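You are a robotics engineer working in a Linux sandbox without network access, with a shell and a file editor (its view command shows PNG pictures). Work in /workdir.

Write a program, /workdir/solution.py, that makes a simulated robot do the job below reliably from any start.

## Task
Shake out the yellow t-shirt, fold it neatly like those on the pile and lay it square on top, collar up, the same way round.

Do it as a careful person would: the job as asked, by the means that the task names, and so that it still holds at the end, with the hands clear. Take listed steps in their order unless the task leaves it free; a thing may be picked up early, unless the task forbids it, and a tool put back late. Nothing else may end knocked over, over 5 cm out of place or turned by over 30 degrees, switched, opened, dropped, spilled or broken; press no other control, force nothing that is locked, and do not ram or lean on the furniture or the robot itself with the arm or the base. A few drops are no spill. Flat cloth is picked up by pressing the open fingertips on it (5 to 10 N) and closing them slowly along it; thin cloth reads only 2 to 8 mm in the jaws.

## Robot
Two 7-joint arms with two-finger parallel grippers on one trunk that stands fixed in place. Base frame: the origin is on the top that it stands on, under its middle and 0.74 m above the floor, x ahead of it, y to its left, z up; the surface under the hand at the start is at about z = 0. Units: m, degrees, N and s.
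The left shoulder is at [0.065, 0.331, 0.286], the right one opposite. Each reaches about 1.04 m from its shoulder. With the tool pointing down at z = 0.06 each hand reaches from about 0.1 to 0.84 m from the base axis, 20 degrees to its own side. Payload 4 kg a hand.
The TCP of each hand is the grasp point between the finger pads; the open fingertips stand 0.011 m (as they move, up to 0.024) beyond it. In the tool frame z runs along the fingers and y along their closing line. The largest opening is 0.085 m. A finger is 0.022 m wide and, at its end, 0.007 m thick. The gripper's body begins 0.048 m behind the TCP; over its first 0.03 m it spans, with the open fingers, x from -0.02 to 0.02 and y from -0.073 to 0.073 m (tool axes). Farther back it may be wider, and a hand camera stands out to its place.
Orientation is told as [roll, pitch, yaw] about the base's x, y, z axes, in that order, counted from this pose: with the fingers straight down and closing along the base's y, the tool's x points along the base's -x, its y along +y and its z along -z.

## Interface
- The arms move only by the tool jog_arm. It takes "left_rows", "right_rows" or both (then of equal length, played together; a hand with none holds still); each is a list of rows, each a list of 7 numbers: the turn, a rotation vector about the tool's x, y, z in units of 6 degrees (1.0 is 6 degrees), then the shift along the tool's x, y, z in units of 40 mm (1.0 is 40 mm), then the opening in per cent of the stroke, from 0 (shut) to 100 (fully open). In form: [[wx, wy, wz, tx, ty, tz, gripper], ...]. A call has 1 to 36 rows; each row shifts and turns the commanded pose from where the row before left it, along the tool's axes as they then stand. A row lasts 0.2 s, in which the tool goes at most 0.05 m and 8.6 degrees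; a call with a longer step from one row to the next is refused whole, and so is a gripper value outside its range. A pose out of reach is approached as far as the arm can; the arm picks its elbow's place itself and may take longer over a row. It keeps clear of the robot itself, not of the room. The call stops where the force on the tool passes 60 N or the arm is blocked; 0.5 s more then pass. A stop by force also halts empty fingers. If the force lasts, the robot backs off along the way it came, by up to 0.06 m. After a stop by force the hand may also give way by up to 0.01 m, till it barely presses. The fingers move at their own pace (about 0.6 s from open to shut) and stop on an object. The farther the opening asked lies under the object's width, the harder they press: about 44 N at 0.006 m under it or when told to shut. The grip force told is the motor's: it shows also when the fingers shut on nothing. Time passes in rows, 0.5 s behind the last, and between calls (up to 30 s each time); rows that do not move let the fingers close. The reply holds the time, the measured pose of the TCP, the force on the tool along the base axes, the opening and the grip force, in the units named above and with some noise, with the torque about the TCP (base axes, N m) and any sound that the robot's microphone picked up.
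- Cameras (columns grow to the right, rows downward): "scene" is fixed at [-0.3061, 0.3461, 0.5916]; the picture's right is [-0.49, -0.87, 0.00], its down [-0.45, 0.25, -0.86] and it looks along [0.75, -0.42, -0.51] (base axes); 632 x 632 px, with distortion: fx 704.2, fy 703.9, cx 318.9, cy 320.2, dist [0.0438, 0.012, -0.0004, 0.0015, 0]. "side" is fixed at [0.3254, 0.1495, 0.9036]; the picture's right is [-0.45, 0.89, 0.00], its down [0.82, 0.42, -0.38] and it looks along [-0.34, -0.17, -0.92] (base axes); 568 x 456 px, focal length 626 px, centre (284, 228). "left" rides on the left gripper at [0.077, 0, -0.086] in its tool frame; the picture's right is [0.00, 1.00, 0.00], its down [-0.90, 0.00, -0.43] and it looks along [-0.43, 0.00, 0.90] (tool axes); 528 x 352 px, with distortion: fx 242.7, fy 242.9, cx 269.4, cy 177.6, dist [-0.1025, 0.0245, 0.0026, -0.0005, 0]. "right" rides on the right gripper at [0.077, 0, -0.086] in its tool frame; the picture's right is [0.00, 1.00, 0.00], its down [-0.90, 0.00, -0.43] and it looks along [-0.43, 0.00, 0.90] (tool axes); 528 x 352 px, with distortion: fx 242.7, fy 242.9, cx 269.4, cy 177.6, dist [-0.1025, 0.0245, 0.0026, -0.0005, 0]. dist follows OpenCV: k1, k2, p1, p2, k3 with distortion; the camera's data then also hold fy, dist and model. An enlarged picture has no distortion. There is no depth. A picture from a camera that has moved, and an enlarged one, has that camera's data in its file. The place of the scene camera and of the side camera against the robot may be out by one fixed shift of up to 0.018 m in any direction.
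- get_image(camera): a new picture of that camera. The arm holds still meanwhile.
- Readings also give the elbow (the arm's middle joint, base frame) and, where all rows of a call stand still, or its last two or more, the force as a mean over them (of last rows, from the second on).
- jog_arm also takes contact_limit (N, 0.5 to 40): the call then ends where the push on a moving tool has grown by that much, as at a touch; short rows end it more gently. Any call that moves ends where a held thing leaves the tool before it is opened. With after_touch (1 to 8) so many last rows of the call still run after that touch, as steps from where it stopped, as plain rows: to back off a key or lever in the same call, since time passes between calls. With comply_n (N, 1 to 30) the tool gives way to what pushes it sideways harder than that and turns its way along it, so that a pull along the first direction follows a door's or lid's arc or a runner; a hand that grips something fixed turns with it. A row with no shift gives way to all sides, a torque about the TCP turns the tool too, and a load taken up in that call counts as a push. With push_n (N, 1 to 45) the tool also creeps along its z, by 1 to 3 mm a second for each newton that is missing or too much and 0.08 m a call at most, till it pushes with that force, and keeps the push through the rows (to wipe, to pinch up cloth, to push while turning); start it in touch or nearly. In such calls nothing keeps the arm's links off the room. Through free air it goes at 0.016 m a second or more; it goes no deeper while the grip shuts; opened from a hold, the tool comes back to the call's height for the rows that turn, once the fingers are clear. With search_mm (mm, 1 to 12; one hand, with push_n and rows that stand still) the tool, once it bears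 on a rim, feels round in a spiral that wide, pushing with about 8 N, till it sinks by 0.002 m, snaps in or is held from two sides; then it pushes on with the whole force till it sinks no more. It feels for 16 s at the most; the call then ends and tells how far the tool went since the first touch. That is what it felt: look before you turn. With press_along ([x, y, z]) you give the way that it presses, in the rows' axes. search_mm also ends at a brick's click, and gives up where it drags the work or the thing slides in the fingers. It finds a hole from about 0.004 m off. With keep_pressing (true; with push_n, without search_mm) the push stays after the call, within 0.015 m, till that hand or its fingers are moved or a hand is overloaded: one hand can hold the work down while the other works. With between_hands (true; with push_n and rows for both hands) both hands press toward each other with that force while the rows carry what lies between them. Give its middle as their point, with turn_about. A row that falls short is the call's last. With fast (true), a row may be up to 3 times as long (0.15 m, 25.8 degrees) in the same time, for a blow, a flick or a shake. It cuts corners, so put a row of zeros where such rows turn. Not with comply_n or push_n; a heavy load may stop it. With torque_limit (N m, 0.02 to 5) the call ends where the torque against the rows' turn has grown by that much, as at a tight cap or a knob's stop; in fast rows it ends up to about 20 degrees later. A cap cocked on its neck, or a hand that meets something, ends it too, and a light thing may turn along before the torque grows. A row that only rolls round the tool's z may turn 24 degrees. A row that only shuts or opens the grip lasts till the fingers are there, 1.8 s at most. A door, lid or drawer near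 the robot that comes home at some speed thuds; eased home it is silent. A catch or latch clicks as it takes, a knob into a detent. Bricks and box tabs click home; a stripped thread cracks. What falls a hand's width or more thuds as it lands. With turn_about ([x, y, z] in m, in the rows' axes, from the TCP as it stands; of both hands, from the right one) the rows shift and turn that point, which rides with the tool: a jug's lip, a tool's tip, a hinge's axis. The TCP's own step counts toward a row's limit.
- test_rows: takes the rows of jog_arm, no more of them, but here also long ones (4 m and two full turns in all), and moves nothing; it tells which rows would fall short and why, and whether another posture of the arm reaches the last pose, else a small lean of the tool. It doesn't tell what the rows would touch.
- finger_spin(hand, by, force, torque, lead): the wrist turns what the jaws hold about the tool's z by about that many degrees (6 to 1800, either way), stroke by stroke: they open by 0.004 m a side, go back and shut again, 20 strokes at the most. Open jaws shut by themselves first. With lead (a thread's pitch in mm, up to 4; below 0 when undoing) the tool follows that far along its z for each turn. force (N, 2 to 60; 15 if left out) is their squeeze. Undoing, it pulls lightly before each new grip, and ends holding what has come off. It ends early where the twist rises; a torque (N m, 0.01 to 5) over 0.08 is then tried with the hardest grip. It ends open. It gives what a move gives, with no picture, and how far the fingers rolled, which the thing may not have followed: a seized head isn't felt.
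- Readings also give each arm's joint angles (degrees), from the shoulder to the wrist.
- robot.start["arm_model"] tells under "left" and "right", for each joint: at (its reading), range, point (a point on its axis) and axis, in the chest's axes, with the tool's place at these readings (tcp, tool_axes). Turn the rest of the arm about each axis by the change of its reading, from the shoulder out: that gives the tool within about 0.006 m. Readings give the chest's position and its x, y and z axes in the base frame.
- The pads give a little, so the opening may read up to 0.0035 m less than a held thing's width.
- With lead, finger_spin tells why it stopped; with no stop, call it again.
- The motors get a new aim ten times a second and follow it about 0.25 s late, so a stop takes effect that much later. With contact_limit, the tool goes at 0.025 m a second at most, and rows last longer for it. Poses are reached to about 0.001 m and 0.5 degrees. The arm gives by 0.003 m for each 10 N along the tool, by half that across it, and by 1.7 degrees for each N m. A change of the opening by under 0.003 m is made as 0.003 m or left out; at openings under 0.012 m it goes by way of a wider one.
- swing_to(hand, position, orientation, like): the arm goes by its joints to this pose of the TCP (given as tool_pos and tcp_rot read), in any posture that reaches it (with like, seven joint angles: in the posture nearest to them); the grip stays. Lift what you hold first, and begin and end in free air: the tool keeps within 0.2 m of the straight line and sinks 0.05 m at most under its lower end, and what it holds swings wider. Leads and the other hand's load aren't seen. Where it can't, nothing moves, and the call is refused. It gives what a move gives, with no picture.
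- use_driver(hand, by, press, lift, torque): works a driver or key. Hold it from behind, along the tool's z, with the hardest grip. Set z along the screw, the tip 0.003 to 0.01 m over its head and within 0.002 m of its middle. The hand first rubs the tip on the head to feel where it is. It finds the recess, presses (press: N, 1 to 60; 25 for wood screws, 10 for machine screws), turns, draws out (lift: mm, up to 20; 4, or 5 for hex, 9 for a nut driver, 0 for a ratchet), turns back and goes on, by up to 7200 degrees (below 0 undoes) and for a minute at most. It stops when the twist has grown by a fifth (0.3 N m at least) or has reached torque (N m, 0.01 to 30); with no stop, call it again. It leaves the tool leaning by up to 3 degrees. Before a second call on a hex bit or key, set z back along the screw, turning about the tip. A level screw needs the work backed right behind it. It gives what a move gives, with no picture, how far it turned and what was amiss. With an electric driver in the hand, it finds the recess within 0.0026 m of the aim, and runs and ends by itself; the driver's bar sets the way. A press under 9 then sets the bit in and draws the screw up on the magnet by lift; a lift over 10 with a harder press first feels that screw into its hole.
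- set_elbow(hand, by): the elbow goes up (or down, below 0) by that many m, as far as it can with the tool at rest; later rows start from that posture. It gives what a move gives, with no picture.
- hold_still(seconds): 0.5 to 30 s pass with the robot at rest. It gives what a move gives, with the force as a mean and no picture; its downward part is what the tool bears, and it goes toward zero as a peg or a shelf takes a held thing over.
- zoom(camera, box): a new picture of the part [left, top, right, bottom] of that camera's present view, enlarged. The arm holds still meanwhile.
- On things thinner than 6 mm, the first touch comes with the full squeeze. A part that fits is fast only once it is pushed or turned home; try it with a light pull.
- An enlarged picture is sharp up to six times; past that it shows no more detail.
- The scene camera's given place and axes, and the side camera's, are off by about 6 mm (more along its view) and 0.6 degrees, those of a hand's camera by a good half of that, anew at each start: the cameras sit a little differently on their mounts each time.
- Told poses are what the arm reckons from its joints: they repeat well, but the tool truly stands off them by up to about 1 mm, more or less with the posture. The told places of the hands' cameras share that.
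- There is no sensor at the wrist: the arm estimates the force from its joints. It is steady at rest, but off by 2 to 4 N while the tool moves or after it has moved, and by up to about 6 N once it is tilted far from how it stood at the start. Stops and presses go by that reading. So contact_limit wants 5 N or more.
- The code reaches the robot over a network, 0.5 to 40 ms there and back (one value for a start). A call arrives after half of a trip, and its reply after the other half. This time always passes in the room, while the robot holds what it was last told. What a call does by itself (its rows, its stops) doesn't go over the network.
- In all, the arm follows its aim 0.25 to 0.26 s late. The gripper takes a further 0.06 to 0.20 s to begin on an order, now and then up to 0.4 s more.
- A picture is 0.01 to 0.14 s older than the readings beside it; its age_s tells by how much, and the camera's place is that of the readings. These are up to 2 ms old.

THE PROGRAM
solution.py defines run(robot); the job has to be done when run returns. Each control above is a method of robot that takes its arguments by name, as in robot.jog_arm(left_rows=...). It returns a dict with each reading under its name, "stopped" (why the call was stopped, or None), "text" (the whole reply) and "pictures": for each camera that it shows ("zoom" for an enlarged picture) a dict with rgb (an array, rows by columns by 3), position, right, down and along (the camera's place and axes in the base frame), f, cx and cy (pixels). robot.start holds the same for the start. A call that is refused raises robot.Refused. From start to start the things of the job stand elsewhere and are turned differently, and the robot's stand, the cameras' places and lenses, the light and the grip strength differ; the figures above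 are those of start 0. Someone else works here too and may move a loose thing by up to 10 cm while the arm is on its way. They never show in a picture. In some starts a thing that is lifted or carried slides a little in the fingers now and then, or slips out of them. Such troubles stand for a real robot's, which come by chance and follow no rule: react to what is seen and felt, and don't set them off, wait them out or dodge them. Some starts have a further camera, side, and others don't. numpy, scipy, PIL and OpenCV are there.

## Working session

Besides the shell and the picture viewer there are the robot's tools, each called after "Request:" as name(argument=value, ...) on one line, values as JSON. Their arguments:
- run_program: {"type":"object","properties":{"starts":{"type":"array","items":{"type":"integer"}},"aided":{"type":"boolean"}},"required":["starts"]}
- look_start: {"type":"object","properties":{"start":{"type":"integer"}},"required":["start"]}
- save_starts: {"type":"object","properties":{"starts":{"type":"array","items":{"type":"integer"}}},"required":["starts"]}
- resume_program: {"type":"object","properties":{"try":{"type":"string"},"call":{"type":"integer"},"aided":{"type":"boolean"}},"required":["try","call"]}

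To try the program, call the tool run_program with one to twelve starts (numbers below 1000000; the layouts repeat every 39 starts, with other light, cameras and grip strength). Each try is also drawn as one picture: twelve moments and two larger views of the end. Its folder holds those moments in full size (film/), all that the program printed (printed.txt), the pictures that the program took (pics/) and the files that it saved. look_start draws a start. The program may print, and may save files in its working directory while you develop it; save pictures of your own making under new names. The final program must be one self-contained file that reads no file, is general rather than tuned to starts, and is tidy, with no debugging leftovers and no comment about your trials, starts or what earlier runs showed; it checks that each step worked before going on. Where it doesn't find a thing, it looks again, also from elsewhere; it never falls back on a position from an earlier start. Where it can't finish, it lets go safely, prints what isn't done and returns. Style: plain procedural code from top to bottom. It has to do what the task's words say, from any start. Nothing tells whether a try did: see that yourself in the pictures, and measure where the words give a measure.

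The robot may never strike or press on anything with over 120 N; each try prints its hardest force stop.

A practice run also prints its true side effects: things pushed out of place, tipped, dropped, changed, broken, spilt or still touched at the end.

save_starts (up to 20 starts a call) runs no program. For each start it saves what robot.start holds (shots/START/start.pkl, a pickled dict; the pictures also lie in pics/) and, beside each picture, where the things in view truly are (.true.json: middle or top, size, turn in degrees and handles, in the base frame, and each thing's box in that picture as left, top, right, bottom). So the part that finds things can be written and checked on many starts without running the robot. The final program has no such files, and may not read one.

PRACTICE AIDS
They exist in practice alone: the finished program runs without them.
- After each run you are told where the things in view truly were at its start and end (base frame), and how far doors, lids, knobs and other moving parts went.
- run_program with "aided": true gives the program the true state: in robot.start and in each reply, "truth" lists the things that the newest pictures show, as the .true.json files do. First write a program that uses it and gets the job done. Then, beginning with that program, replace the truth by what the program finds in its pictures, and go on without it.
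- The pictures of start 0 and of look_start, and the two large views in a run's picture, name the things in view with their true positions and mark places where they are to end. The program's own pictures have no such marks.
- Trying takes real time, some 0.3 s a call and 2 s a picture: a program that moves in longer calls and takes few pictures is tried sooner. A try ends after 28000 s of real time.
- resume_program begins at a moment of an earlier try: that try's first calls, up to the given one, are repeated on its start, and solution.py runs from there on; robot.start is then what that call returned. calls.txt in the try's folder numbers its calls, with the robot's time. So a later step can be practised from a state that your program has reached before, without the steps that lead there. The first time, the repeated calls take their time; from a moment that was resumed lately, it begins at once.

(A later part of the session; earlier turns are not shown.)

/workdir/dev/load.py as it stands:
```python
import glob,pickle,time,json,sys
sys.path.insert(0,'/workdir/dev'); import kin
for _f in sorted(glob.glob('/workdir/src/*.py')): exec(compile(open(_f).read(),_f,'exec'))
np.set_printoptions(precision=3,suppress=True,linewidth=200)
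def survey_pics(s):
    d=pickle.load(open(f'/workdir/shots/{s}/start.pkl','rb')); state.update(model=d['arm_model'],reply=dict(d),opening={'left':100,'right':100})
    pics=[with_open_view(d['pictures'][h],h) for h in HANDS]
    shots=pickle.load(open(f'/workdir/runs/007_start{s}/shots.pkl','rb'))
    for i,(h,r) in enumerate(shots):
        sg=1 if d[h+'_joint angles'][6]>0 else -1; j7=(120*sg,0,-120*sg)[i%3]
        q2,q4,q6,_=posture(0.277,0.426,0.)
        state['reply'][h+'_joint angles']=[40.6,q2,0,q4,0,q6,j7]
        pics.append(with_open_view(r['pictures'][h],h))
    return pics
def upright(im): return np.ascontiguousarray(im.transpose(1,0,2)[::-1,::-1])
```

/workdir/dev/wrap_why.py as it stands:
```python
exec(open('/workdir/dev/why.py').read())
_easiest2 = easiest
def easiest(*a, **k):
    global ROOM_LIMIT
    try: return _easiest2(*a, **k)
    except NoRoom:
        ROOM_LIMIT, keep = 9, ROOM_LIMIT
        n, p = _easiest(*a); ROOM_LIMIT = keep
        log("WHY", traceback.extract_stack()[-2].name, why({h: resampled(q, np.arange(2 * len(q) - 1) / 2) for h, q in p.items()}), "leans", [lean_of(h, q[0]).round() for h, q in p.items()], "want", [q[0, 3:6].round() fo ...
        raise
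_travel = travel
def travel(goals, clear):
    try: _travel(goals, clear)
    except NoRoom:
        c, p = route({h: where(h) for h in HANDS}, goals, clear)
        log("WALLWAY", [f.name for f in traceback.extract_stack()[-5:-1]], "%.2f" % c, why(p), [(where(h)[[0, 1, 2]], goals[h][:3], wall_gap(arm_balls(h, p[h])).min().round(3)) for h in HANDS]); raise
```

```bash
cd /workdir; cat src/50_shirt.py src/70_fold.py
```

```text
# ---------------------------------------------------------------- seeing the shirt

LENGTH, HALF_WIDTH, ARMPIT, SLEEVE_END = 0.475, 0.17, 0.27, np.array([0.365, 0.265])  # a flat shirt, from its hem's middle
HALF_BODY = np.vstack([np.linspace([0, 0.02], [0, 0.14], 5), np.linspace([0.03, HALF_WIDTH], [0.39, HALF_WIDTH], 13),
                       np.linspace([0.43, 0.15], [0.466, 0.07], 5), [[0.465, 0.015]]])
BODY = np.vstack([HALF_BODY, HALF_BODY * [1, -1]])  # points round it, without the sleeves
FLAT = [[0, -1], [1, 1]]  # the least and the most that it may reach ahead and to the left
FRINGE = 0.004  # an outline runs this far outside the cloth


def shirt_patch(pictures, places, height, gaps):
    colours, worth = top_view(pictures, places, height)
    mask = morph(is_yellow(colours), cv2.MORPH_DILATE, 5) & is_yellow(colours, 0.225) & (read_map("edge", places) > -0.01)
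    mask = morph(mask, cv2.MORPH_CLOSE, gaps)
    outline = outline_of(morph(mask, cv2.MORPH_OPEN, 3))
    return colours, worth, outline, filled(outline, mask.shape)


def look_at_shirt(expected, height=0.004):
    """A top view of the whole shirt; it is looked for at the expected places first."""
    pictures = []
    for _ in range(5):
        pictures = cover(expected, pictures)
        _, worth, _, patch = shirt_patch(pictures, ROOM, height, 3)
        if patch.sum() * ROOM_CELL ** 2 < 0.004:
            expected = ROOM[(state["free"] > 0.03) & (worth < 0.6)]
        elif np.mean(worth[morph(patch, cv2.MORPH_DILATE, 5) & (state["free"] > 0.05)] < 0.3) > 0.003:
            expected = ROOM[morph(patch, cv2.MORPH_DILATE, 11) & (state["free"] > 0.03)]
        else:
            break
    if patch.sum() * ROOM_CELL ** 2 < 0.004:
        raise Trouble("the yellow shirt was not found")
    places = grid([*ROOM[patch].mean(0), 0], 0.45, CELL)
    colours, worth, outline, mask = shirt_patch(pictures, places, height, 7)
    hidden = (worth == 0) & (robot_gap(places) < 0.06)  # where the robot hides the table, the outline may run anywhere
    state["expected"] = ROOM[morph(patch, cv2.MORPH_DILATE, 7)]
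    return {"pictures": pictures, "places": places, "colours": colours, "mask": mask, "height": height, "area": mask.sum() * CELL ** 2,
            "outline": places[outline[:, 1], outline[:, 0]], "depth": np.where(hidden, FRINGE, depth_inside(mask, CELL))}


def depth_at(view, places):
    """How far inside the shirt's outline these places lie."""
    cells = (places - view["places"][0, 0]) / CELL
    return map_coordinates(view["depth"], [cells[..., 1], cells[..., 0]], order=1, mode="nearest")


def has_moved(view, hand):
    """Whether a new picture from this hand disagrees with the top view."""
    places = view["places"][::2, ::2]
    colours, worth = top_view([snap(hand)], places, view["height"])
    depth, yellow = depth_at(view, places), is_yellow(colours)
    red, _, blue = tints(colours)
    wrong = (worth > 0.5) & (yellow & (depth < -0.035) | (blue > red) & (depth > 0.02)) & (read_map("edge", places) > 0)
    return morph(wrong, cv2.MORPH_OPEN, 3).sum() * (2 * CELL) ** 2 > 0.0015


def cloth_share(view, place):
    """How much of the table round a place the shirt covers: a quarter at a square corner, a half at an edge."""
    return view["mask"][length(view["places"] - place) < 0.05].mean()


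def chest_print(view):
    """The middle of the print on the chest, or None if it is not in sight."""
    red, green, blue = tints(view["colours"])
    printed = (view["depth"] > 0.008) & (green > red) & (green > blue + 0.08)
    return view["places"][printed].mean(0) if printed.sum() * CELL ** 2 > 0.00015 else None


def far_ends(view):
    """The two points of the outline that lie farthest apart."""
    points = view["outline"][::2]
    return points[list(np.unravel_index(length(points[:, None] - points).argmax(), (len(points),) * 2))]


def tip_grip(view, tip):
    """Where to pinch a tip of the shirt, deeper after each miss, and the bearing of the jaws across it."""
    near = view["places"][view["mask"] & (length(view["places"] - tip) < 0.045)]
    inward = direction(near.mean(0) - tip)
    return tip + (0.022 + 0.012 * (state["misses"] % 4)) * inward, bearing(inward) + 90


def corners_of(view, sharpness):
    """The points at which the hull of the outline turns by at least this many degrees."""
    outline, ways = view["outline"], unit(np.arange(0, 360, 5))
    hull, corners = outline[(outline @ ways.T).argmax(0)], []
    near = length(hull[:, None] - hull) < 0.03
    while 5 * near.sum(1).max() >= sharpness:
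        group = near[near.sum(1).argmax()]
        corners.append(outline[(outline @ ways[group].sum(0)).argmax()])
        near = near & ~group & ~group[:, None]
    return corners


def edges(view, corners):
    """Each two of the corners, the left one first, with the frame between them that looks into the shirt."""
    for ends in map(np.array, permutations(corners, 2)):
        frame = np.r_[ends.mean(0), bearing(ends[1] - ends[0]) + 90]
        if local(frame, view["outline"])[:, 0].mean() > 0:
            yield ends, frame


def stitch_mark(view, frame, width):
    """How clearly a line of stitches runs just inside an edge."""
    places = placed(frame, lattice(np.arange(-20, 60) / 1000, np.linspace(-0.42, 0.42, 160) * width)).reshape(80, 160, 2)
    light = np.log(top_view(view["pictures"], places, view["height"])[0].sum(-1) + 9.0)
    light = cv2.GaussianBlur(light, (0, 0), sigmaX=6, sigmaY=1.2)
    ridge = np.minimum(light[:-12], light[12:]) - light[6:-6]
    return np.median((ridge * (np.abs(depth_at(view, places[6:-6]) - 0.019) < 0.009)).max(0))


def find_hem(view):
    """Corners and frame of the straight, stitched edge that is as long as a hem, or None."""
    best, hem = 0.0, None
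    for corners, frame in edges(view, corners_of(view, 30)):
        width, bow = length(corners[1] - corners[0]), np.abs(depth_at(view, np.linspace(*corners, 20))).max()
        mark = 0.3 * (view["area"] - 0.09) + np.clip(stitch_mark(view, frame, width), 0, 0.06) / 2
        mark -= abs(width - 2 * HALF_WIDTH + 0.005) + over(bow - 0.01)
        mark -= 0.4 * over(max(cloth_share(view, corner) for corner in corners) - 0.33)
        if mark > best:
            best, hem = mark, (corners, frame)
    return hem


def fresh_holds(view):
    """Pairs of sharp corners, far apart and with little cloth beyond them, other than those last held; the best first."""
    def worth(edge):
        corners, frame = edge
        return length(corners[1] - corners[0]) - 2 * over(-local(frame, view["outline"])[:, 0].min() - 0.125)

    for sharpness in (55, 38):
        fresh = [edge for edge in edges(view, corners_of(view, sharpness))
                 if local(state["laid"], edge[0])[:, 0].max() > 0.08 and worth(edge) > 0.3]
        if fresh:
            break
    return [edge[0] for edge in sorted(fresh, key=worth, reverse=True)]


def sleeve_ends(view, hem):
    """The points of the outline that lie farthest out to the right and to the left, away from the hem."""
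    return view["outline"][(view["outline"] @ unit(hem[2] + np.array([-60, 60])).T).argmax(0)]


def sleeve_reach(view, frame):
    """How far the left and the right sleeve reach out from the shirt's middle."""
    outline = local(frame, view["outline"])
    return (outline[outline[:, 0] > ARMPIT - 0.05, 1:] * [1, -1]).max(0) - FRINGE


def sides_of(view, frame):
    """Where the near and right, and the far and left side of a folded shirt run in a frame."""
    outline = local(frame, view["outline"])
    share = (outline - (outline.min(0) + outline.max(0)) / 2) / np.ptp(outline, axis=0)
    facing = np.c_[-share, share].argmax(1)
    return np.reshape([np.median(outline[facing == side, side % 2]) for side in range(4)], (2, 2))


def fit_shape(view, frame, limits):
    """The frame near this one in which the body, folded back to the limits, best fits the outline; and the worst misfit."""
    shape = np.clip(BODY, *limits)
    sleeve = (shape[:, 0] > ARMPIT) & (np.abs(shape[:, 1]) == HALF_WIDTH)
    for step in (0.02, 0.006, 0.002, 0.0007):
        frames = frame + lattice(*[np.arange(-5, 6)] * 3) * [step, step, 200 * step]
        depth = depth_at(view, placed(frames, shape)) - FRINGE
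        misfit = np.where(sleeve, over(-depth), np.abs(depth))
        best = np.sum(misfit ** 2, -1).argmin()
        frame = frames[best]
    return frame, misfit[best].max()


# ---------------------------------------------------------------- folding

SHOULDERS, HEM_GOAL, TAKE_UP = 0.459, 0.43, 0.006  # from the hem: the shoulders, and where it comes to lie; cloth lost in a fold
TAPER = 0.008  # the lower half is folded this much narrower at each side, so that it hides under the chest
PARCEL_SLOPE = 10.0

# Ways to carry the folded shirt: the turn that makes its held end the near one, the grips across that end, how far inside
# it the fingers take it and how wide they open, the least that they read on it, and how much of the bite stays gathered.
BY_CLOSED_END = {"turn": 0, "grips": (0.08, -0.08), "bite": 0.05, "opening": 85, "layers": 0.005, "gathered": 0.015}
BY_COLLAR = {"turn": 180, "grips": (0.0,), "bite": 0.07, "opening": 100, "layers": 0.004, "gathered": 0.002}
CARRYING_LEANS = (0, -25, 25)


def leaning_apart(paths):
    """Tilt two hands that work close together so that their wrists stand farther apart than their fingers."""
    apart = paths[0][..., :2] - paths[-1][..., :2]
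    for path, sign in zip(paths, (-1, 1)):
        path[..., 3:5] += sign * 7 * direction(apart) * (length(apart) < 0.22)[..., None]
    return paths


def folding(frames, starts, ends, turns, layers, shares=np.linspace(0, 1, 9)):
    """For each grip a path over an arc from its start to its end, both given in the frames, with its jaws turned so far."""
    paths = []
    for start, end, turn in zip(starts, ends, turns):
        places = placed(frames, start + (1 - np.cos(np.pi * shares))[:, None] / 2 * (end - start))
        heights = 0.4 * length(end - start) * np.sin(np.pi * shares) + layers * shares
        paths.append(poses(places, heights, frames[:, 2:] + bearing(end - start) + turn, 0.0, EDGE_SLOPE * (1 - shares)))
    return leaning_apart(paths)


def side_fold(points, side, bite=BITE, turn=0):
    """Starts, ends and turns of the grips that fold one side in, inside the hem's corner and the sleeve's end."""
    starts = np.array(points) - [0, side * bite]
    hinges = state["pile"]["size"][1] / 2 + TAKE_UP - np.array([TAPER, 0])
    return starts, np.c_[starts[:, 0], 2 * side * hinges - starts[:, 1]], (0, turn)


def hem_fold(hem, right, left, bite=BITE, inset=0.025):
    """Starts, ends and turns of the grips that bring the hem up to the shoulders."""
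    starts = np.array([[hem + bite, left - inset], [hem + bite, right + inset]])
    return starts, starts * [-1, 1] + [hem + HEM_GOAL, 0], (0, 0)


def carrying(frames, parcel, hold, lean=0.0):
    """Ways to lift a parcel of this length, whose near end lies at the frames, and to lay it on the pile the other way up.

    It hangs beyond the pile, from fingers that lean this far, and is drawn back over the edge, which stretches its free end.
    """
    bite = hold["bite"] + 0.006 * (state["misses"] % 3)
    pile, arc, hang = state["pile"], np.radians([70, 50, 30, 0]), parcel - bite
    top, edge, radius, goal = pile["height"] + RIM, pile["size"][0] / 2 + RIM, hang - 0.015, pile["frame"] + [0, 0, hold["turn"]]
    ahead = np.r_[edge + 0.05, edge + 0.04, edge - radius * np.cos(arc), bite - hold["gathered"] - parcel / 2]
    heights = np.r_[0, 0.08, hang, top + np.r_[[hang + 0.06] * 4, radius, np.maximum(radius * np.sin(arc), 0.03), 0.02]]
    lift, lay = placed(frames, np.add([[0, 0], [0.02, 0], [0.7 * hang, 0]], [bite, 0])), placed(goal, np.c_[ahead, 0 * ahead])
    share, aloft = np.r_[0, 0, 0, 0.25, 0.5, 0.75, np.ones(7)], np.r_[0, 0.5, np.ones(11)]
    slope = PARCEL_SLOPE * (1 - aloft) + lean * np.r_[share[:8], 0.5, 0.25, 0, 0, 0]
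    between = lift[:, -1:] + share[3:6, None] * (lay[0] - lift[:, -1:])
    middles, ways = np.concatenate([lift, between, np.broadcast_to(lay, (len(frames), 7, 2))], 1), []
    for more in (0, 360, -360):
        jaws = frames[:, 2:] + share * (wrapped(goal[2] - frames[:, 2:] - 180) + more)
        across = (1 + 0.04 * aloft[:, None]) * unit(jaws + 90)
        ways.append(leaning_apart([poses(middles + grip * across, heights, jaws, 0.0, slope) for grip in hold["grips"]]))
    return ways


def carry_cost(frames):
    """Cost of carrying off a shirt that was folded in each of the frames; it costs more if one hand has to do it."""
    closed_ends, collars = (joined(placed(frames, [[ahead, 0]])[:, 0], frames[:, 2]) for ahead in (HEM_GOAL / 2, SHOULDERS))
    with_two = np.min([job_cost(paths) for paths in carrying(closed_ends, SHOULDERS / 2, BY_CLOSED_END)], 0)
    with_one = np.min([job_cost([path[:, [0, 2, 6, 8, -1]]]) for lean in CARRYING_LEANS
                       for (path,) in carrying(collars + [0, 0, 180], SHOULDERS / 2, BY_COLLAR, lean)], 0)
    return np.minimum(with_two, with_one + ROOM_LIMIT + np.minimum(with_two, 0.3) / 4)


def flat_cost(frames, footprint, carried):
    """Cost of laying the shirt down by its hem in each of the frames, of folding it there and of taking it off."""
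    half = state["pile"]["size"][1] / 2
    folds = [side_fold([[0.022, side * HALF_WIDTH], [SLEEVE_END[0], side * 0.22]], side, 0.015) for side in (1, -1)]
    jobs = [folding(frames, *fold, 0.014, np.array([0.0, 1.0])) for fold in folds + [hem_fold(0.0, -half, half, 0.015)]]
    carry = carry_cost(frames) if carried else grip_cost(frames, lattice([HEM_GOAL / 2 + BY_CLOSED_END["bite"]], BY_CLOSED_END["grips"]))
    sleeves = cramped(placed(frames, lattice(SLEEVE_END[:1], [-0.32, -0.27, 0.27, 0.32]))).sum(-1)
    short = cramped(placed(frames, footprint)).max(-1)
    costs = [3 * short + 12 * over(short - 0.022), lay_cost(frames, 0.3, LENGTH - BITE), *map(job_cost, jobs)]
    return burden(np.transpose(costs)) + burden(carry[:, None]) + 3 * sleeves


def best_each_way(frames, cost, count):
    """For each twelfth of a turn, so many of the cheapest frames that look that way."""
    frames = frames[np.argsort(cost)]
    return np.vstack([frames[frames[:, 2] % 360 // 30 == way][:count] for way in range(12)])


def flat_places():
    """Frames in which the flat shirt has room and both hands can fold it and carry it off, and what each costs."""
    footprint = np.vstack([lattice(np.linspace(-0.01, LENGTH - 0.03, 10), np.linspace(-HALF_WIDTH, HALF_WIDTH, 12)),
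                           lattice([0.28], [-0.2, 0.2]), lattice(SLEEVE_END[:1], [-0.22, 0.22]), lattice([LENGTH - 0.01], [-0.05, 0.05])])
    frames = free_frames(footprint, 2000, 2500)[0]
    for nudge in (0.02, 0.012, 0.007, 0.004):
        frames = best_each_way(frames, flat_cost(frames, footprint, False), 5)
        frames = np.vstack([frames] + [frames + state["dice"].normal(0, nudge, frames.shape) * [1, 1, 300] for _ in range(8)])
    frames = best_each_way(frames, flat_cost(frames, footprint, False), 8)
    return frames, 2 * flat_cost(frames, footprint, True)


def fold_over(view, frame, folds, layers):
    """Make the best of some folds; the later ones are the worse."""
    paths = np.concatenate([folding(frame[None], *fold, layers) for fold in folds], 1)
    number, paths = easiest(share_out(list(paths)), 0.3 * np.arange(len(folds)), any_tilt=True)
    onward = direction(np.subtract(*placed(frame, [folds[number][1][0], folds[number][0][0]])))
    pinch(paths, 52, TWO_LAYERS, -onward, view)
    move({hand: path[1:] for hand, path in paths.items()}, pace=0.035)
    check_hold(HANDS)
    release(HANDS, SWEEP * onward)


def fold_side(view, frame, side):
    """Turn one side in; a sleeve whose end is hard to get at is taken farther in."""
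    outline, bite = local(frame, view["outline"]), BITE + 0.006 * (state["misses"] % 3)
    hem, sleeve = (max(outline[np.abs(outline[:, 0] - at) < within], key=lambda point: side * point[1])
                   for at, within in ((0.03, 0.015), (SLEEVE_END[0], 0.08)))
    sleeves = [sleeve] + [[0.35, side * min(side * sleeve[1], reach)] for reach in (0.23, 0.2)]
    fold_over(view, frame, [side_fold([[0.022, hem[1]], sleeve], side, bite, turn) for turn in (0, 90) for sleeve in sleeves], 0.014)


def fold_hem(view, frame):
    outline, bite = local(frame, view["outline"]), BITE + 0.006 * (state["misses"] % 3)
    lower = outline[outline[:, 0] < 0.06]
    hem = np.median(lower[np.abs(lower[:, 1]) < 0.09, 0])
    fold_over(view, frame, [hem_fold(hem, lower[:, 1].min(), lower[:, 1].max(), bite, inset) for inset in (0.025, 0.014)], 0.022)


def round_the_foot(hand, path):
    """Ways for one hand to carry on an arc round its foot."""
    return {hand: np.array([np.vstack([path[:3], arc[1:], path[7:]]) for arc in arcs(hand, path[2], path[6], path[3, 2])])}


def carry_plan(view, frame):
    """The hold and the paths that take the parcel onto the pile: with both hands, or else with one."""
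    def ways(hold, lean=0.0):
        turned = frame + [0, 0, hold["turn"]]
        (near, right), (far, left) = sides_of(view, turned)
        return carrying(np.r_[placed(turned, [[near, (left + right) / 2]])[0], turned[2]][None], far - near, hold, lean)

    with suppress(NoRoom):
        return BY_CLOSED_END, easiest(sum(map(share_out, ways(BY_CLOSED_END)), []))[1]
    for lean in CARRYING_LEANS:
        with suppress(NoRoom):
            options = [round_the_foot(hand, path) for ((path,),) in ways(BY_COLLAR, lean) for hand in HANDS]
            return BY_COLLAR, easiest(options, 0.3 * PULLS, any_tilt=True)[1]
    raise NoRoom("the arms have no room to carry the folded shirt to the pile")


def evenly_rolled(hand, path):
    """The path with the sideways lean of its end all along, so that the fingers don't twist the cloth that they hold."""
    path, across = np.array(path), unit(path[:, 5])
    roll = np.sum(lean_of(hand, path) * across, -1)
    path[:, 3:5] = lean_of(hand, path) + (roll[-3:].mean() - roll)[:, None] * across
    return path


def held_back(paths):
    """Cloth hangs out a little to the side that the fingers lean to, so over the pile the hands keep back by as much."""
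    middle = np.mean([lean_of(hand, path[-7:]) for hand, path in paths.items()], 0)
    across = unit(state["pile"]["frame"][2] + 90)
    return {hand: np.vstack([path[:-7], changed(path[-7:], -0.0003 * np.outer(middle @ across, across))]) for hand, path in paths.items()}


def stroke(lines, above, openings, jaws):
    """Draw the fingertips along the best of some lines in the pile's frame, this far above its top; the later are the worse."""
    pile = state["pile"]
    shares, heights = np.r_[0, np.linspace(0, 1, 5), 1], pile["height"] + RIM + above + np.r_[0.1, np.zeros(5), 0.08]
    paths = np.array([poses(placed(pile["frame"], start + shares[:, None] * np.subtract(end, start)), heights, pile["frame"][2] + turn,
                            np.interp(shares, [0, 1], openings)) for start, end in lines for turn in jaws])
    (hand, path), = easiest(share_out([paths]), 0.3 * np.repeat(np.arange(len(lines)), len(jaws)))[1].items()
    path[:, 2] += 0.00015 * length(lean_of(hand, path))
    go_to({hand: path}, 0.2)
    move(*[{hand: pose} for pose in path], pace=0.025)


def smooth_out():
    """Brush back the corners that fell onto the chest while the parcel hung from one hand, and spread its closed end."""
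    brushes = [([([-0.04, -0.02 * side], [reach, 0.9 * reach * side]) for reach in (0.11, 0.09, 0.07)], 0.035, (0, 0), (0, 45, 90, 135))
               for side in (1, -1)]
    for job in brushes + [([([at, 0], [at, 0]) for at in (-0.075, -0.055)], 0.012, (0, 80), (90,))]:
        try:
            stroke(*job)
        except NoRoom as trouble:
            print("a stroke is left out:", trouble)


def stack(view, frame):
    """Carry the parcel onto the pile: by its closed end, or by its collar where only one hand gets there."""
    find_pile([])
    hold, paths = carry_plan(view, frame)
    with suppress(NoRoom):
        paths = easiest([{hand: evenly_rolled(hand, path)[None] for hand, path in paths.items()}])[1]
    paths, outward, misses = held_back(paths), -unit(frame[2] + hold["turn"]), state["misses"]
    pinch(paths, hold["opening"], hold["layers"], outward, view)
    move({hand: path[1] for hand, path in paths.items()}, pace=0.02)
    if not all(holds(hand, hold["layers"]) for hand in paths):
        state["misses"] = misses + 1
        move({hand: changed(path[0], height=0.015) for hand, path in paths.items()}, pace=0.02)
        release(paths, 0.01 * outward)
        raise Trouble("not all layers are in the fingers")
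    move({hand: path[2] for hand, path in paths.items()}, {hand: path[3:-6] for hand, path in paths.items()}, pace=0.035)
    check_hold(paths)
    state["expected"] = ROOM[length(ROOM - state["pile"]["frame"][:2]) < 0.17]
    move({hand: path[-6:] for hand, path in paths.items()}, pace=0.025)
    release(paths, -0.002 * unit(state["pile"]["frame"][2] + hold["turn"]))
    if hold is BY_COLLAR:
        smooth_out()


def fold_and_stack(view, frame):
    """Fold both sides and then the lower half onto the shirt's back, checking each fold, and stack the parcel."""
    half = (state["pile"]["size"][1] - TAPER) / 2
    shapes = [FLAT, [[0, -1], [1, half]], [[0, -half], [1, half]], [[HEM_GOAL / 2, -half], [1, half]]]
    made = 0
    for _ in range(10):
        try:
            if made == 3:
                return stack(view, frame)
            if made == 2:
                fold_hem(view, frame)
            else:
                fold_side(view, frame, 1 - 2 * made)
        except Trouble as trouble:
            print("trying again:", trouble)
            let_go()
        view = look_at_shirt(state["expected"], 0.008 + 0.002 * made)
        fits = [fit_shape(view, frame, shape) for shape in shapes[made:made + 2]]
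        best = np.argmin([misfit for _, misfit in fits])
        (frame, misfit), made = fits[best], made + best
        if misfit > (0.032 if made == 3 else 0.025):
            break
    frames, cost = state["flat places"]
    cost += 0.5 * resembles(frames, state["laid"])
    raise Trouble("the shirt could not be folded and stacked")


def check_stack():
    """Make sure that the shirt lies square on the pile, with its chest up and its collar at the right end."""
    pile = state["pile"]
    for brush in (True, False):
        view = look_at_shirt(state["expected"], pile["height"] + 0.025)
        sides, outline, mark = sides_of(view, pile["frame"]), local(pile["frame"], view["outline"]), chest_print(view)
        if mark is None or length(local(pile["frame"], mark) - [-0.04, 0]) > 0.04:
            raise Trouble("the collar does not show in the middle on top")
        if length(lattice(*sides.T)[:, None] - outline).min(1).max() < 0.04:
            break
        if not brush:
            raise Trouble("a corner of the shirt is turned over")
        smooth_out()
    beyond = sides * [[-1], [1]] - pile["size"] / 2 - FRINGE - 0.003  # a top view shows the pile without its rounded rim
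    if np.abs(beyond).max() > 0.024 or np.abs(beyond.sum(0)).max() > 0.028:
        raise Trouble("the shirt does not lie square on the pile")
    if np.max([sides[0] - outline.min(0), outline.max(0) - sides[1]]) > 0.018:
        raise Trouble("a part of the shirt sticks out")


# ---------------------------------------------------------------- the job

def get_bearings():
    """Learn where the table, the pile and the shirt are, and where there is room for folding."""
    pictures = survey()
    map_table(pictures)
    find_pile(pictures)
    feel_pile()
    find_pile([])
    state["expected"] = ROOM[morph(shirt_patch(pictures, ROOM, 0.03, 3)[3], cv2.MORPH_DILATE, 7)]
    state["flat places"] = flat_places()


def run(robot):
    state.update(robot=robot, reply=robot.start, model=robot.start["arm_model"], opening=dict.fromkeys(HANDS, 100.0),
                 dice=np.random.default_rng(0), misses=0)
    state["dead ends"] = []
    for _ in range(6):
        state["holds"] = []
        try:
            if "flat places" not in state:
                get_bearings()
            fold_and_stack(*spread_out())
            check_stack()
            print("The yellow shirt lies folded on the pile.")
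            return
        except (Trouble, ValueError, IndexError) as trouble:  # the latter two where a picture shows nothing to measure
            print("not done:", trouble)
            let_go()
        if state["reply"]["t"] > LAST_START:
            break
    print("The job is not done: the yellow shirt does not lie neatly folded on the pile.")
```

```bash
cd /workdir; ls runs/034_start396219 | head -20; grep -n -i "block" runs/034_start*/printed.txt | cut -c1-260; sed -n 1,3p runs/034_start396219/calls.txt | cut -c1-400; grep -n -i "block" runs/034_start396219/calls.txt | cut -c1-300
```

```text
calls.txt
film
film.png
pics
printed.txt
solution.py
runs/034_start17043/printed.txt:8:trying again: the arm was stopped: stopped in row 9 (left hand): the arm was blocked (upper arm on something outside); the commanded pose is now the measured one
runs/034_start296403/printed.txt:1:trying again: the arm was stopped: stopped in row 17 (right hand): the arm was blocked (upper arm on something outside); the commanded pose is now the measured one
runs/034_start296403/printed.txt:2:trying again: the arm was stopped: stopped in row 16 (right hand): the arm was blocked (upper arm on something outside); the commanded pose is now the measured one
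runs/034_start390129/printed.txt:1:trying again: the arm was stopped: stopped in row 9 (right hand): the arm was blocked; the commanded pose is now the measured one
runs/034_start396219/printed.txt:1:trying again: the arm was stopped: stopped in row 9 (left hand): the arm was blocked (upper arm on something outside); the commanded pose is now the measured one
runs/034_start396219/printed.txt:2:trying again: the arm was stopped: stopped in row 10 (left hand): the arm was blocked (upper arm on something outside); the commanded pose is now the measured one
runs/034_start407178/printed.txt:1:trying again: the arm was stopped: stopped in row 9 (left hand): the arm was blocked (upper arm on something outside); the commanded pose is now the measured one
runs/034_start407178/printed.txt:2:while letting go: the arm was stopped: stopped in row 5 (left hand): the arm was blocked (upper arm on something outside); the commanded pose is now the measured one
1 0.1 s get_image
2 0.1 s get_image
3 2.1 s swing_to
```

```bash
cd /workdir; ls dev; cat dev/mocks.sh; wc -l dev/mock.py; cat dev/wrap.py | head -80
```

```text
b1.py
b2.py
b3.py
b4.py
b5.py
b6.py
base.py
c1.py
counter.txt
e1.py
e2.py
e3.py
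e4.py
e5.py
e6.py
e7.py
ed.py
ends.py
fitik.py
force.py
geo.py
h1.py
h2.py
h3.py
h4.py
h5.py
judge.py
kin.py
load.py
maps.py
mock.py
mocks.sh
mont.py
o1.py
o10.py
o11.py
o2.py
o3.py
o4.py
o5.py
o6.py
o7.py
o8.py
o9.py
p1.py
p2.py
pics.py
piles.json
s1.py
s2.py
seq.py
sheet.py
sol_survey.py
t1.py
t10.py
t11.py
t12.py
t13.py
t14.py
t15.py
t16.py
t17.py
t18.py
t19.py
t2.py
t20.py
t21.py
t22.py
t23.py
t24.py
t25.py
t3.py
t4.py
t5.py
t6.py
t7.py
t8.py
t9.py
tops.py
variants.txt
views.py
why.py
wrap.py
wrap_why.py
#!/bin/bash
# mocks.sh STARTS... : two at a time, short summary
printf "%s\n" "$@" | SOL=/tmp/new.py xargs -P 2 -I{} sh -c 'python3 /workdir/dev/mock.py {} > /tmp/mock_{}.txt 2>&1'
for s in "$@"; do d=/tmp/mock_start$s; echo $s $(grep -E "DONE|WHY|CRASH|PRINT" $d/log.txt | awk '{print $4 $5}' | sed 's/DONElay_in_line/L/;s/DONElay_by_tips/T/;s/DONElay_by_hem/H/;s/DONEfold_side/s/;s/DONEfold_hem/h/;s/DONEstack/K/;s/WHYlay_by_tips/(t)/;s/WHYlay_by_hem/(h)/;s/WHYfold_over/(f)/;s/WHYcarry_plan/(c)/;s/CRASH.*/!/;s/PRINTThe/./;s/PRINTtrying/?/' | tr -d '\n') $(grep -c "MOCK" /tmp/mock_$s.txt) $(grep -E "CRASH" /tmp/mock_$s.txt | grep -v "too long") $(tail -1 /tmp/mock_$s.txt); done
94 dev/mock.py


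# ================================================================ DEV ONLY
import os, pickle, time, traceback
np.set_printoptions(precision=3, suppress=True, linewidth=220)
START = int(os.getcwd().split("start")[-1])
LOG = open("log.txt", "w", buffering=1)
DEV = {"n": 0, "t0": time.time(), "calls": 0, "truth": {}, "zooms": [], "limit": 560}
def log(*a): print("%5.0f %4.0f #%d" % (state["reply"]["t"], time.time() - DEV["t0"], DEV["calls"]), *a, file=LOG)
_print = print
def print(*a, **k):
    if "file" in k: return _print(*a, **k)
    log("PRINT", *a); _print(*a)
def tee(): return DEV["truth"].get("yellow t-shirt")
class Spy:
    def __init__(s, r):
        s.r = r; s.start = r.start; s.Refused = r.Refused; s.seen(r.start)
    def seen(s, rep):
        for t in rep.get("truth") or []: DEV["truth"][t["name"]] = t
    def __getattr__(s, name):
        def call(**k):
            if state["reply"]["t"] > DEV["limit"] or os.path.exists("/workdir/STOP"): raise SystemError("too long")
            try: rep = getattr(s.r, name)(**k)
            except s.Refused as e: log("REFUSED", name, e); raise
            DEV["calls"] += 1; s.seen(rep)
            if name == "set_elbow": log("set_elbow", k["hand"])
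            if rep.get("stopped") and "contact_limit" not in k: log("STOPPED", name, rep["stopped"], [(rep.get(h + "_tool_pos"), rep.get(h + "_wrist_force")) for h in HANDS])
            elif "short" in rep.get("text", "") or "thud" in rep.get("text", ""): log("TEXT", name, " | ".join(l for l in rep["text"].split("\n") if not l.startswith(("left_", "right_", "chest", "t:", "truth")))[:500], hands_text(HANDS, rep))
            return rep
        return call
def hands_text(hs=HANDS, r=None):
    if r: return " ".join("%s%s q%s" % (h[0], r.get(h + "_tool_pos"), r.get(h + "_joint angles")) for h in hs)
    r = state["reply"]
    return " ".join("%s%s F%s w%.1f/%.0f e%.2f" % (h[0], where(h)[[0, 1, 2, 5]], r[h + "_wrist_force"], 1000 * r[h + "_grip_width"], r[h + "_grip_force"], length(arm_balls(h, where(h))[3] - r[h + "_elbow"])) for h in hs)
def after(name, f):
    g = globals()[name]
    def w(*a, **k):
        out = g(*a, **k); f(out, *a, **k); return out
    globals()[name] = w
def before(name, f):
    g = globals()[name]
    def w(*a, **k):
        f(*a, **k); return g(*a, **k)
    globals()[name] = w
def slim(ps): return [dict(p, open=np.uint8(np.minimum(p["open"], 255))) for p in ps]
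def save_view(view, *a):
    DEV["n"] += 1; t = tee()
    keep = {k: state.get(k) for k in ("pile", "laid", "holds", "misses", "expected", "flat places", "opening", "model", "dice", "azimuths", "dead ends", "waiting")}
    pickle.dump(dict(pictures=slim(view["pictures"]), middle=view["places"].mean((0, 1)), height=view["height"], truth=dict(DEV["truth"]), tag=DEV.get("tag"), call=DEV["calls"],
                     room={k: np.float32(state[k]) for k in ("edge", "wall", "free", "unseen")}, pile=state["pile"], keep=keep), open("view%02d.pkl" % DEV["n"], "wb"))
    log("VIEW", DEV["n"], DEV.get("tag"), len(view["pictures"]), "area %.3f" % (view["mask"].sum() * CELL ** 2), t and (np.array(t["own_corners"])[:, :2].tolist(), t["neck"], t["lies_open"], t["top_z"]))
    DEV["tag"] = "again"
after("look_at_shirt", save_view)
def tagger(name):
    def f(out, *a, **k): DEV["tag"] = name; log("DONE", name)
    after(name, f)
for _n in ("lay_in_line", "lay_by_tips", "lay_by_hem", "fold_side", "fold_hem", "stack"): tagger(_n)
after("pinch", lambda out, paths, *a, **k: log("pinched", hands_text(paths)))
after("stretch", lambda out, m: log("stretched %.3f" % out, hands_text()))
after("find_pile", lambda out, *a: log("pile", state["pile"], {k: v for k, v in (DEV["truth"].get("folded red t-shirt") or {}).items() if k in ("centre", "yaw")}))
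after("map_table", lambda out, *a: log("azimuths", state["azimuths"]))
after("feel_pile", lambda out: log("felt", state["pile"]["height"]))
after("collar_mark", lambda out, *a: log("mark %.3f" % out))
after("sleeve_reach", lambda out, *a: log("reach", out))
after("chest_print", lambda out, *a: log("print", out))
after("swing", lambda out, h, p: state["reply"]["t"] > 45 and log("swing", h))
after("fit_shape", lambda out, v, f, l: log("fit", np.round(l, 3).tolist(), out[0], "%.3f" % out[1]))
after("sides_of", lambda out, v, f: log("sides", out.ravel(), "size", out[1] - out[0]))
after("find_hem", lambda out, v: log("hem", out and (out[0].ravel(), "%.3f" % length(out[0][0] - out[0][1]))))
after("has_moved", lambda out, *a: out and log("HAS MOVED"))
_easiest = easiest
def easiest(*a, **k):
    try: out = _easiest(*a, **k)
    except NoRoom: log("NO ROOM", traceback.extract_stack()[-2].name); raise
    log("plan", traceback.extract_stack()[-2].name, pose_costs(out[1]).round(2)); return out
before("check_hold", lambda hands, *a: all(holds(h, *a) for h in hands) or log("NOT HELD", hands_text(hands)))
before("release", lambda hands, *a, **k: log("release", hands_text(hands)))
before("let_go", lambda: log("let go", hands_text()))
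_move = move
def move(*steps, **k):
```

```bash
cd /workdir; cat dev/mock.py; cat runs/034_start396219/printed.txt; head -c 1500 runs/034_start396219/calls.txt; cat dev/ends.py | head -30
```

```text
# kinematic mock with a crude renderer and scripted cloth: catches crashes and reach errors without the simulator
import sys,os,pickle,json,time,numpy as np,cv2
sys.path.insert(0,'/workdir/dev'); import kin
from scipy.spatial.transform import Rotation as Rot
PILES={3:(-0.16,-0.23,-45),9:(-0.16,-0.5,-45),27:(-0.28,-0.04,-90),23:(0.97,0.047,90),30:(0.87,0.047,90),28:(0.613,-0.335,45)}
SHAPE=np.array([[0,.17],[.27,.17],[.28,.22],[.365,.265],[.43,.16],[.468,.05],[.468,-.05],[.43,-.16],[.365,-.265],[.28,-.22],[.27,-.17],[0,-.17]])
class Robot:
    class Refused(Exception): pass
    def __init__(s,st,g):
        s.G=g; s.start=pickle.load(open(f'/workdir/shots/{st}/start.pkl','rb')); s.M=s.start['arm_model']; s.t=0; s.awake=0
        T={t['name']:t for c in ('left','right','scene') for t in json.load(open(f'/workdir/shots/{st}/pics/000_{c}.true.json'))['things']}
        r=T.get('folded red t-shirt'); s.P=np.array(PILES.get(st) or (*r['centre'][:2],r['yaw']+90),float)
        c=np.array(T['yellow t-shirt']['centre'][:2]); s.poly=c+0.1*g['unit'](np.arange(0,360,30)); s.own=np.tile(c,(4,1)); s.neck=c; s.z=0.02
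        s.q={h:np.array(s.start[h+'_joint angles']) for h in s.M}; s.g={h:0.085 for h in s.M}
        s.c={h:kin.fk(s.M[h],s.q[h])[:2] for h in s.M}; s.rays={}; s.cam={h:s.start['pictures'][h] for h in s.M}
        s.start=dict(s.rep(),arm_model=s.M,pictures={h:s.render(h) for h in s.M})
    def render(s,h):
        G=s.G; p=dict(s.cam[h]); c,R=s.c[h]; a=np.arctan2(.43,.9); C=np.array([[0,1,0],[-np.cos(a),0,-np.sin(a)],[-np.sin(a),0,np.cos(a)]])@R.T
        p.update(position=c+R@[0.077,0,-0.086],right=C[0],down=C[1],along=C[2])
        if h not in s.rays:
            uv=np.float32(np.indices((352,528))[::-1].reshape(2,-1).T); K=np.array([[p['f'],0,p['cx']],[0,p['fy'],p['cy']],[0,0,1]])
            s.rays[h]=np.c_[cv2.undistortPoints(uv[:,None],K,np.array(p['dist']))[:,0],np.ones(len(uv))]
        d=s.rays[h]@C; d[:,2]=np.minimum(d[:,2],-1e-3)
        hit=lambda z:p['position'][:2]+d[:,:2]*((z-p['position'][2])/d[:,2])[:,None]
        L=G['local'](s.P,hit(0)); im=np.tile(np.uint8([110,65,35]),(len(d),1)); im[L[:,0]>0.4]=(150,130,105)
        im[(L[:,0]<0.386)&(L[:,0]>-0.44)&(L[:,1]<0.99)&(L[:,1]>-0.31)]=(80,100,125)
        L=G['local'](s.P,hit(0.055)); m=(np.abs(L[:,0])<0.114)&(np.abs(L[:,1])<0.102); im[m]=(150,60,50); im[m&(np.abs(np.hypot(L[:,0]-0.105,L[:,1])-0.055)<0.003)]=(135,54,45)
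        M=cv2.fillPoly(np.zeros((1300,1300),np.uint8),[np.int32((s.poly+1.3)/0.002)],1); k=np.clip((hit(s.z)+1.3)/0.002,0,1299).astype(int); im[M[k[:,1],k[:,0]]>0]=(190,135,35)
        p['rgb']=im.reshape(352,528,3); return p
    def truth(s): return [dict(name='yellow t-shirt',own_corners=np.c_[s.own,np.zeros(4)].round(3).tolist(),neck=[*s.neck.round(3),0],lies_open=0,top_z=0)]
    def rep(s):
        r={'t':round(s.t,1),'text':'','stopped':None,'chest position':[0,0,0.2858],'truth':s.truth()}
        for h in s.M:
            p,R,pts,_=kin.fk(s.M[h],s.q[h]); r[h+'_tool_pos']=p.tolist(); r[h+'_tcp_rot']=Rot.from_matrix(R@kin.R0).as_euler('xyz',degrees=True).tolist()
            r[h+'_joint angles']=s.q[h].tolist(); r[h+'_grip_width']=max(s.g[h],0.007); r[h+'_elbow']=pts[3].tolist(); r[h+'_wrist_force']=0; r[h+'_grip_force']=0
        return r
    def jog_arm(s,left_rows=None,right_rows=None,fast=False,**kw):
        R_={h:r for h,r in (('left',left_rows),('right',right_rows)) if r is not None}; n=len(next(iter(R_.values()))); assert 1<=n<=36 and all(len(r)==n for r in R_.values()); stop=None; said=set()
        if 'contact_limit' in kw: n=1; stop='touch'; R_={h:[[*((0.3 if len(R_)==2 else 1)*np.array(r[0][:6])),r[0][6]]] for h,r in R_.items()}
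        for i in range(n):
            for h,rows in R_.items():
                p,R=s.c[h]; w=np.array(rows[i]); k=3 if fast else 1
                assert np.linalg.norm(w[:3])*6<=8.6*k and np.linalg.norm(w[3:6])*0.04<=0.05*k and 0<=w[6]<=100,w
                p=p+R@w[3:6]*0.04; R=R@Rot.from_rotvec(w[:3]*6,degrees=True).as_matrix(); q=s.q[h].copy(); q[[2,4]]*=0.85
                s.q[h],e=kin.ik(s.M[h],q,p,R); s.g[h]=w[6]*0.00085; s.c[h]=(p,R)
                if e>0.004 and h not in said: print('MOCK short',s.t,h,p.round(2),s.q[h].round()); said.add(h)
            G=s.G; A={}
            for h in s.M:
                p,R,pts,_=kin.fk(s.M[h],s.q[h]); A[h]=np.vstack([np.linspace(pts[1],pts[3],5),np.linspace(pts[3],pts[5],4),np.linspace(pts[5],p-0.08*R[:,2],4),p+R@[0.07,0,-0.086],p+R@[0.06,0,-0.17]])
                wall=0.40-G['local'](s.P,A[h][3:,:2])[:,0].max()-0.045; post=G['gap_to_line'](A[h],np.array([-0.005,0,0.1]),np.array([-0.128,0,0.64])).min()-0.065
                if min(wall,post)<0.015 and 'w' not in said: print('MOCK wall/post',s.t,h,round(wall,3),round(post,3),p.round(2)); said.add('w')
            gap=np.linalg.norm(A['left'][:,None]-A['right'],axis=-1).min()-0.095
            if gap<-0.02 and 'a' not in said: print('MOCK arms',s.t,round(gap,3),s.c['left'][0].round(2),s.c['right'][0].round(2),np.unravel_index(np.linalg.norm(A['left'][:,None]-A['right'],axis=-1).argmin(),(15,15)),s.q['left'].round(),s.q['right'].round()); said.add('a')
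        if 'push_n' in kw:
            for h in R_:
                p,R=s.c[h]; p=p-[0,0,0.009]; s.c[h]=(p,R); s.q[h]=kin.ik(s.M[h],s.q[h],p,R)[0]
        s.t+=0.5+0.2*n
        if min(s.g.values())==0: s.awake+=0.5+0.2*n
        return dict(s.rep(),stopped=stop)
    def swing_to(s,hand,position,orientation,like):
        R=Rot.from_euler('xyz',orientation,degrees=True).as_matrix()@kin.R0
        s.q[hand],e=kin.ik(s.M[hand],like,np.array(position),R); s.c[hand]=(np.array(position),R); s.t+=5
        if e>0.004 or np.abs(s.q[hand]-like).max()>15: 0 and print('MOCK swing',hand,position,e,s.q[hand].round(),np.round(like))
        return s.rep()
    def get_image(s,camera): return {'pictures':{camera:s.render(camera if camera in s.M else 'left')},'truth':s.truth()}
    def zoom(s,camera,box): p=s.render(camera); return {'pictures':{'zoom':p}}
    def hold_still(s,seconds): return s.rep()
    def set_elbow(s,hand,by): print('MOCK elbow',s.t,hand); return s.rep()
def script(g,R):
    placed,st=g['placed'],g['state']; rel=g['release']; S={'n':0,'hem':None,'front':False}
    def release(hands,onward,*a,**k):
        import inspect; names=[f.function for f in inspect.stack()]; P=np.array([g['where'](h)[:2] for h in hands]); fr=np.r_[P.mean(0),g['bearing'](-np.array(onward))]; R.z=0.004
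        if 'lay_in_line' in names:
            R.poly=placed(fr,[[-.02,0],[.2,.06],[.48,0],[.2,-.06]]); S['hem']=None
        elif 'lay_by_tips' in names:
            S['tips']=S.get('tips',0)+1
            if S['tips']==1: R.poly=placed(fr,[[-.01,.27],[.1,.12],[.3,-.2],[.2,-.2],[-.01,-.27]]); S['hem']=None
            else: R.poly=placed(fr,[[-.03,.25],[.1,.17],[.36,.17],[.36,-.17],[.1,-.17],[-.03,-.25]]); S['hem']=(placed(fr,[[.36,-.17],[.36,.17]]),np.r_[placed(fr,[[.36,0]])[0],fr[2]+180])
        elif 'lay_by_hem' in names:
            S['f']=fr=np.r_[placed(fr,[[-0.03,0]])[0],fr[2]]; R.poly=placed(fr,SHAPE); S['hem']=(placed(fr,[[0,.17],[0,-.17]]),fr); S['n']=0
        elif 'fold_over' in names:
            L=g['local'](S['f'],R.poly); S['n']+=1; mid=g['local'](S['f'],P.mean(0)+np.array(onward)*-9)
            if S['n']<3: L[:,1]=np.minimum(L[:,1],.103) if mid[1]>0 else np.maximum(L[:,1],-.103)
            else: L[:,0]=np.maximum(L[:,0],.22)
            R.poly=placed(S['f'],L)
        else:
            b=0.035 if len(hands)==2 else 0.063; R.poly=placed(fr,[[-b,.1],[.24-b,.1],[.24-b,-.1],[-b,-.1]]); R.z=0.075; S['front']=True; print('placed',len(hands),'hands',g['local'](R.P,R.poly).round(3).tolist())
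        rel(hands,onward,*a,**k)
    g['release']=release; g['find_hem']=lambda v:S['hem']; g['chest_print']=lambda v:placed(R.P,[[-0.04,0]])[0] if S['front'] else None
if __name__=='__main__':
  src=open(os.environ.get('SOL','/workdir/solution.py')).read()
  for st in map(int,sys.argv[1:]):
    os.makedirs(f'/tmp/{os.environ.get("TAG","mock")}_start{st}',exist_ok=True); os.chdir(f'/tmp/{os.environ.get("TAG","mock")}_start{st}'); t=time.time(); print('== start',st)
    g={}; exec(compile(src,'/workdir/solution.py','exec'),g); R=Robot(st,g); script(g,R); g['run'](R); print('sim time',round(R.t),'holding',round(R.awake),'real',round(time.time()-t))
trying again: the arm was stopped: stopped in row 9 (left hand): the arm was blocked (upper arm on something outside); the commanded pose is now the measured one
trying again: the arm was stopped: stopped in row 10 (left hand): the arm was blocked (upper arm on something outside); the commanded pose is now the measured one
The yellow shirt lies folded on the pile.
1 0.1 s get_image
2 0.1 s get_image
3 2.1 s swing_to
4 2.1 s get_image
5 8.8 s swing_to
6 8.8 s get_image
7 15.6 s swing_to
8 15.6 s get_image
9 23.6 s swing_to
10 23.7 s get_image
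11 30.4 s swing_to
12 30.4 s get_image
13 37.1 s swing_to
14 37.1 s get_image
15 41.9 s jog_arm
16 43.9 s swing_to
17 43.9 s get_image
18 48.2 s jog_arm
19 49.3 s jog_arm
20 51.0 s jog_arm
21 52.1 s jog_arm
22 54.8 s jog_arm
23 54.8 s get_image
24 87.8 s jog_arm
25 89.3 s swing_to
26 89.3 s get_image
27 93.4 s jog_arm
28 95.0 s jog_arm
29 96.9 s swing_to
30 98.4 s jog_arm
31 101.5 s jog_arm
32 101.5 s get_image
33 103.6 s jog_arm
34 103.6 s get_image
35 107.4 s jog_arm
36 115.7 s jog_arm
37 119.5 s jog_arm
38 122.2 s jog_arm
39 124.9 s jog_arm
40 128.4 s jog_arm
41 131.1 s jog_arm
42 134.0 s jog_arm
43 137.3 s jog_arm
44 137.3 s get_image
45 141.5 s jog_arm
46 141.5 s get_image
47 145.3 s jog_arm
48 147.1 s swing_to
49 155.2 s jog_arm
50 159.1 s jog_arm
51 162.7 s jog_arm
52 166.0 s jog_arm
53 168.5 s swing_to
54 171.5 s jog_arm
55 174.3 s jog_arm
56 177.0 s jog_arm
57 179.2 s jog_arm
58 180.8 s swing_to
59 185.3 s jog_arm
60 186.7 s swing_to
61 189.0 s swing_to
62 189.0 s get_image
63 203.9 s jog_arm
64 205.9 s swing_to
65 207.3 s swing_to
66 220.8 s jog_arm
67 223.9 s jog_arm
68 226.6 s jog_arm
69 227.4 s jog_arm
70 230.0 s jog_arm
71 233.1 s jog_arm
72 235.7 s jog_arm
73 238.0 s jog_arm
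74 241.9 s jog_arm
75 243.3 s swing_to
76 243.4 s get_image
77 246.7 s jog_arm
78 248.9 s swing_to
79 248.9 s # top view of the last picture of clean runs in the true pile frame: python3 dev/ends.py out run_dirs...
import sys,glob,json
sys.argv,args=sys.argv[:1],sys.argv[1:]
exec(open('/workdir/dev/load.py').read())
from PIL import Image
import re
PILE=json.load(open('/workdir/dev/piles.json'))
def pic(f):
    p=json.load(open(f[:-4]+'.json')); p['rgb']=np.array(Image.open(f).convert('RGB')); p['open']=np.pad(np.full((350,526),20,np.float32),1); p['position']=np.array(p['position']); return p
if __name__=='__main__':
  tiles=[]
  for r in args[1:]:
    s=int(r.split('start')[-1]); fr=np.array(PILE[str(s%39)],float); p=pic(sorted(glob.glob(r+'/pics/*.png'))[-1])
    pl=np.ascontiguousarray(grid([*fr[:2],fr[2]-90],0.16,0.001)[::-1]); im=np.ascontiguousarray(top_view([p],pl,0.078)[0])
    im=cv2.convertScaleAbs(im,alpha=190/max(np.percentile(im.max(-1),95),20))
    cv2.rectangle(im,(160-107,160-122),(160+107,160+122),(255,255,255),1); cv2.rectangle(im,(160-132,160-147),(160+132,160+147),(255,80,80),1)
    cv2.putText(im,'%d L%d'%(s,s%39),(4,16),0,0.55,(255,255,255),2); tiles.append(im)
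  n=min(5,len(tiles))
  while len(tiles)%n: tiles.append(tiles[0]*0)
  cv2.imwrite(args[0],np.vstack([np.hstack(tiles[i:i+n]) for i in range(0,len(tiles),n)])[...,::-1])
```

```bash
cd /workdir; cat src/*.py dev/wrap.py dev/wrap_why.py > /tmp/new.py; time dev/mocks.sh 18 3; grep MOCK /tmp/mock_18.txt | cut -c1-200 | head -20; grep MOCK /tmp/mock_3.txt | cut -c1-200 | head
```

```text
18 LLTTHsshK. 0 sim time 344 holding 112 real 84
3 LLTTHssh(c)K. 0 sim time 447 holding 133 real 90
real	1m30.836s
user	2m49.450s
sys	0m4.149s
```

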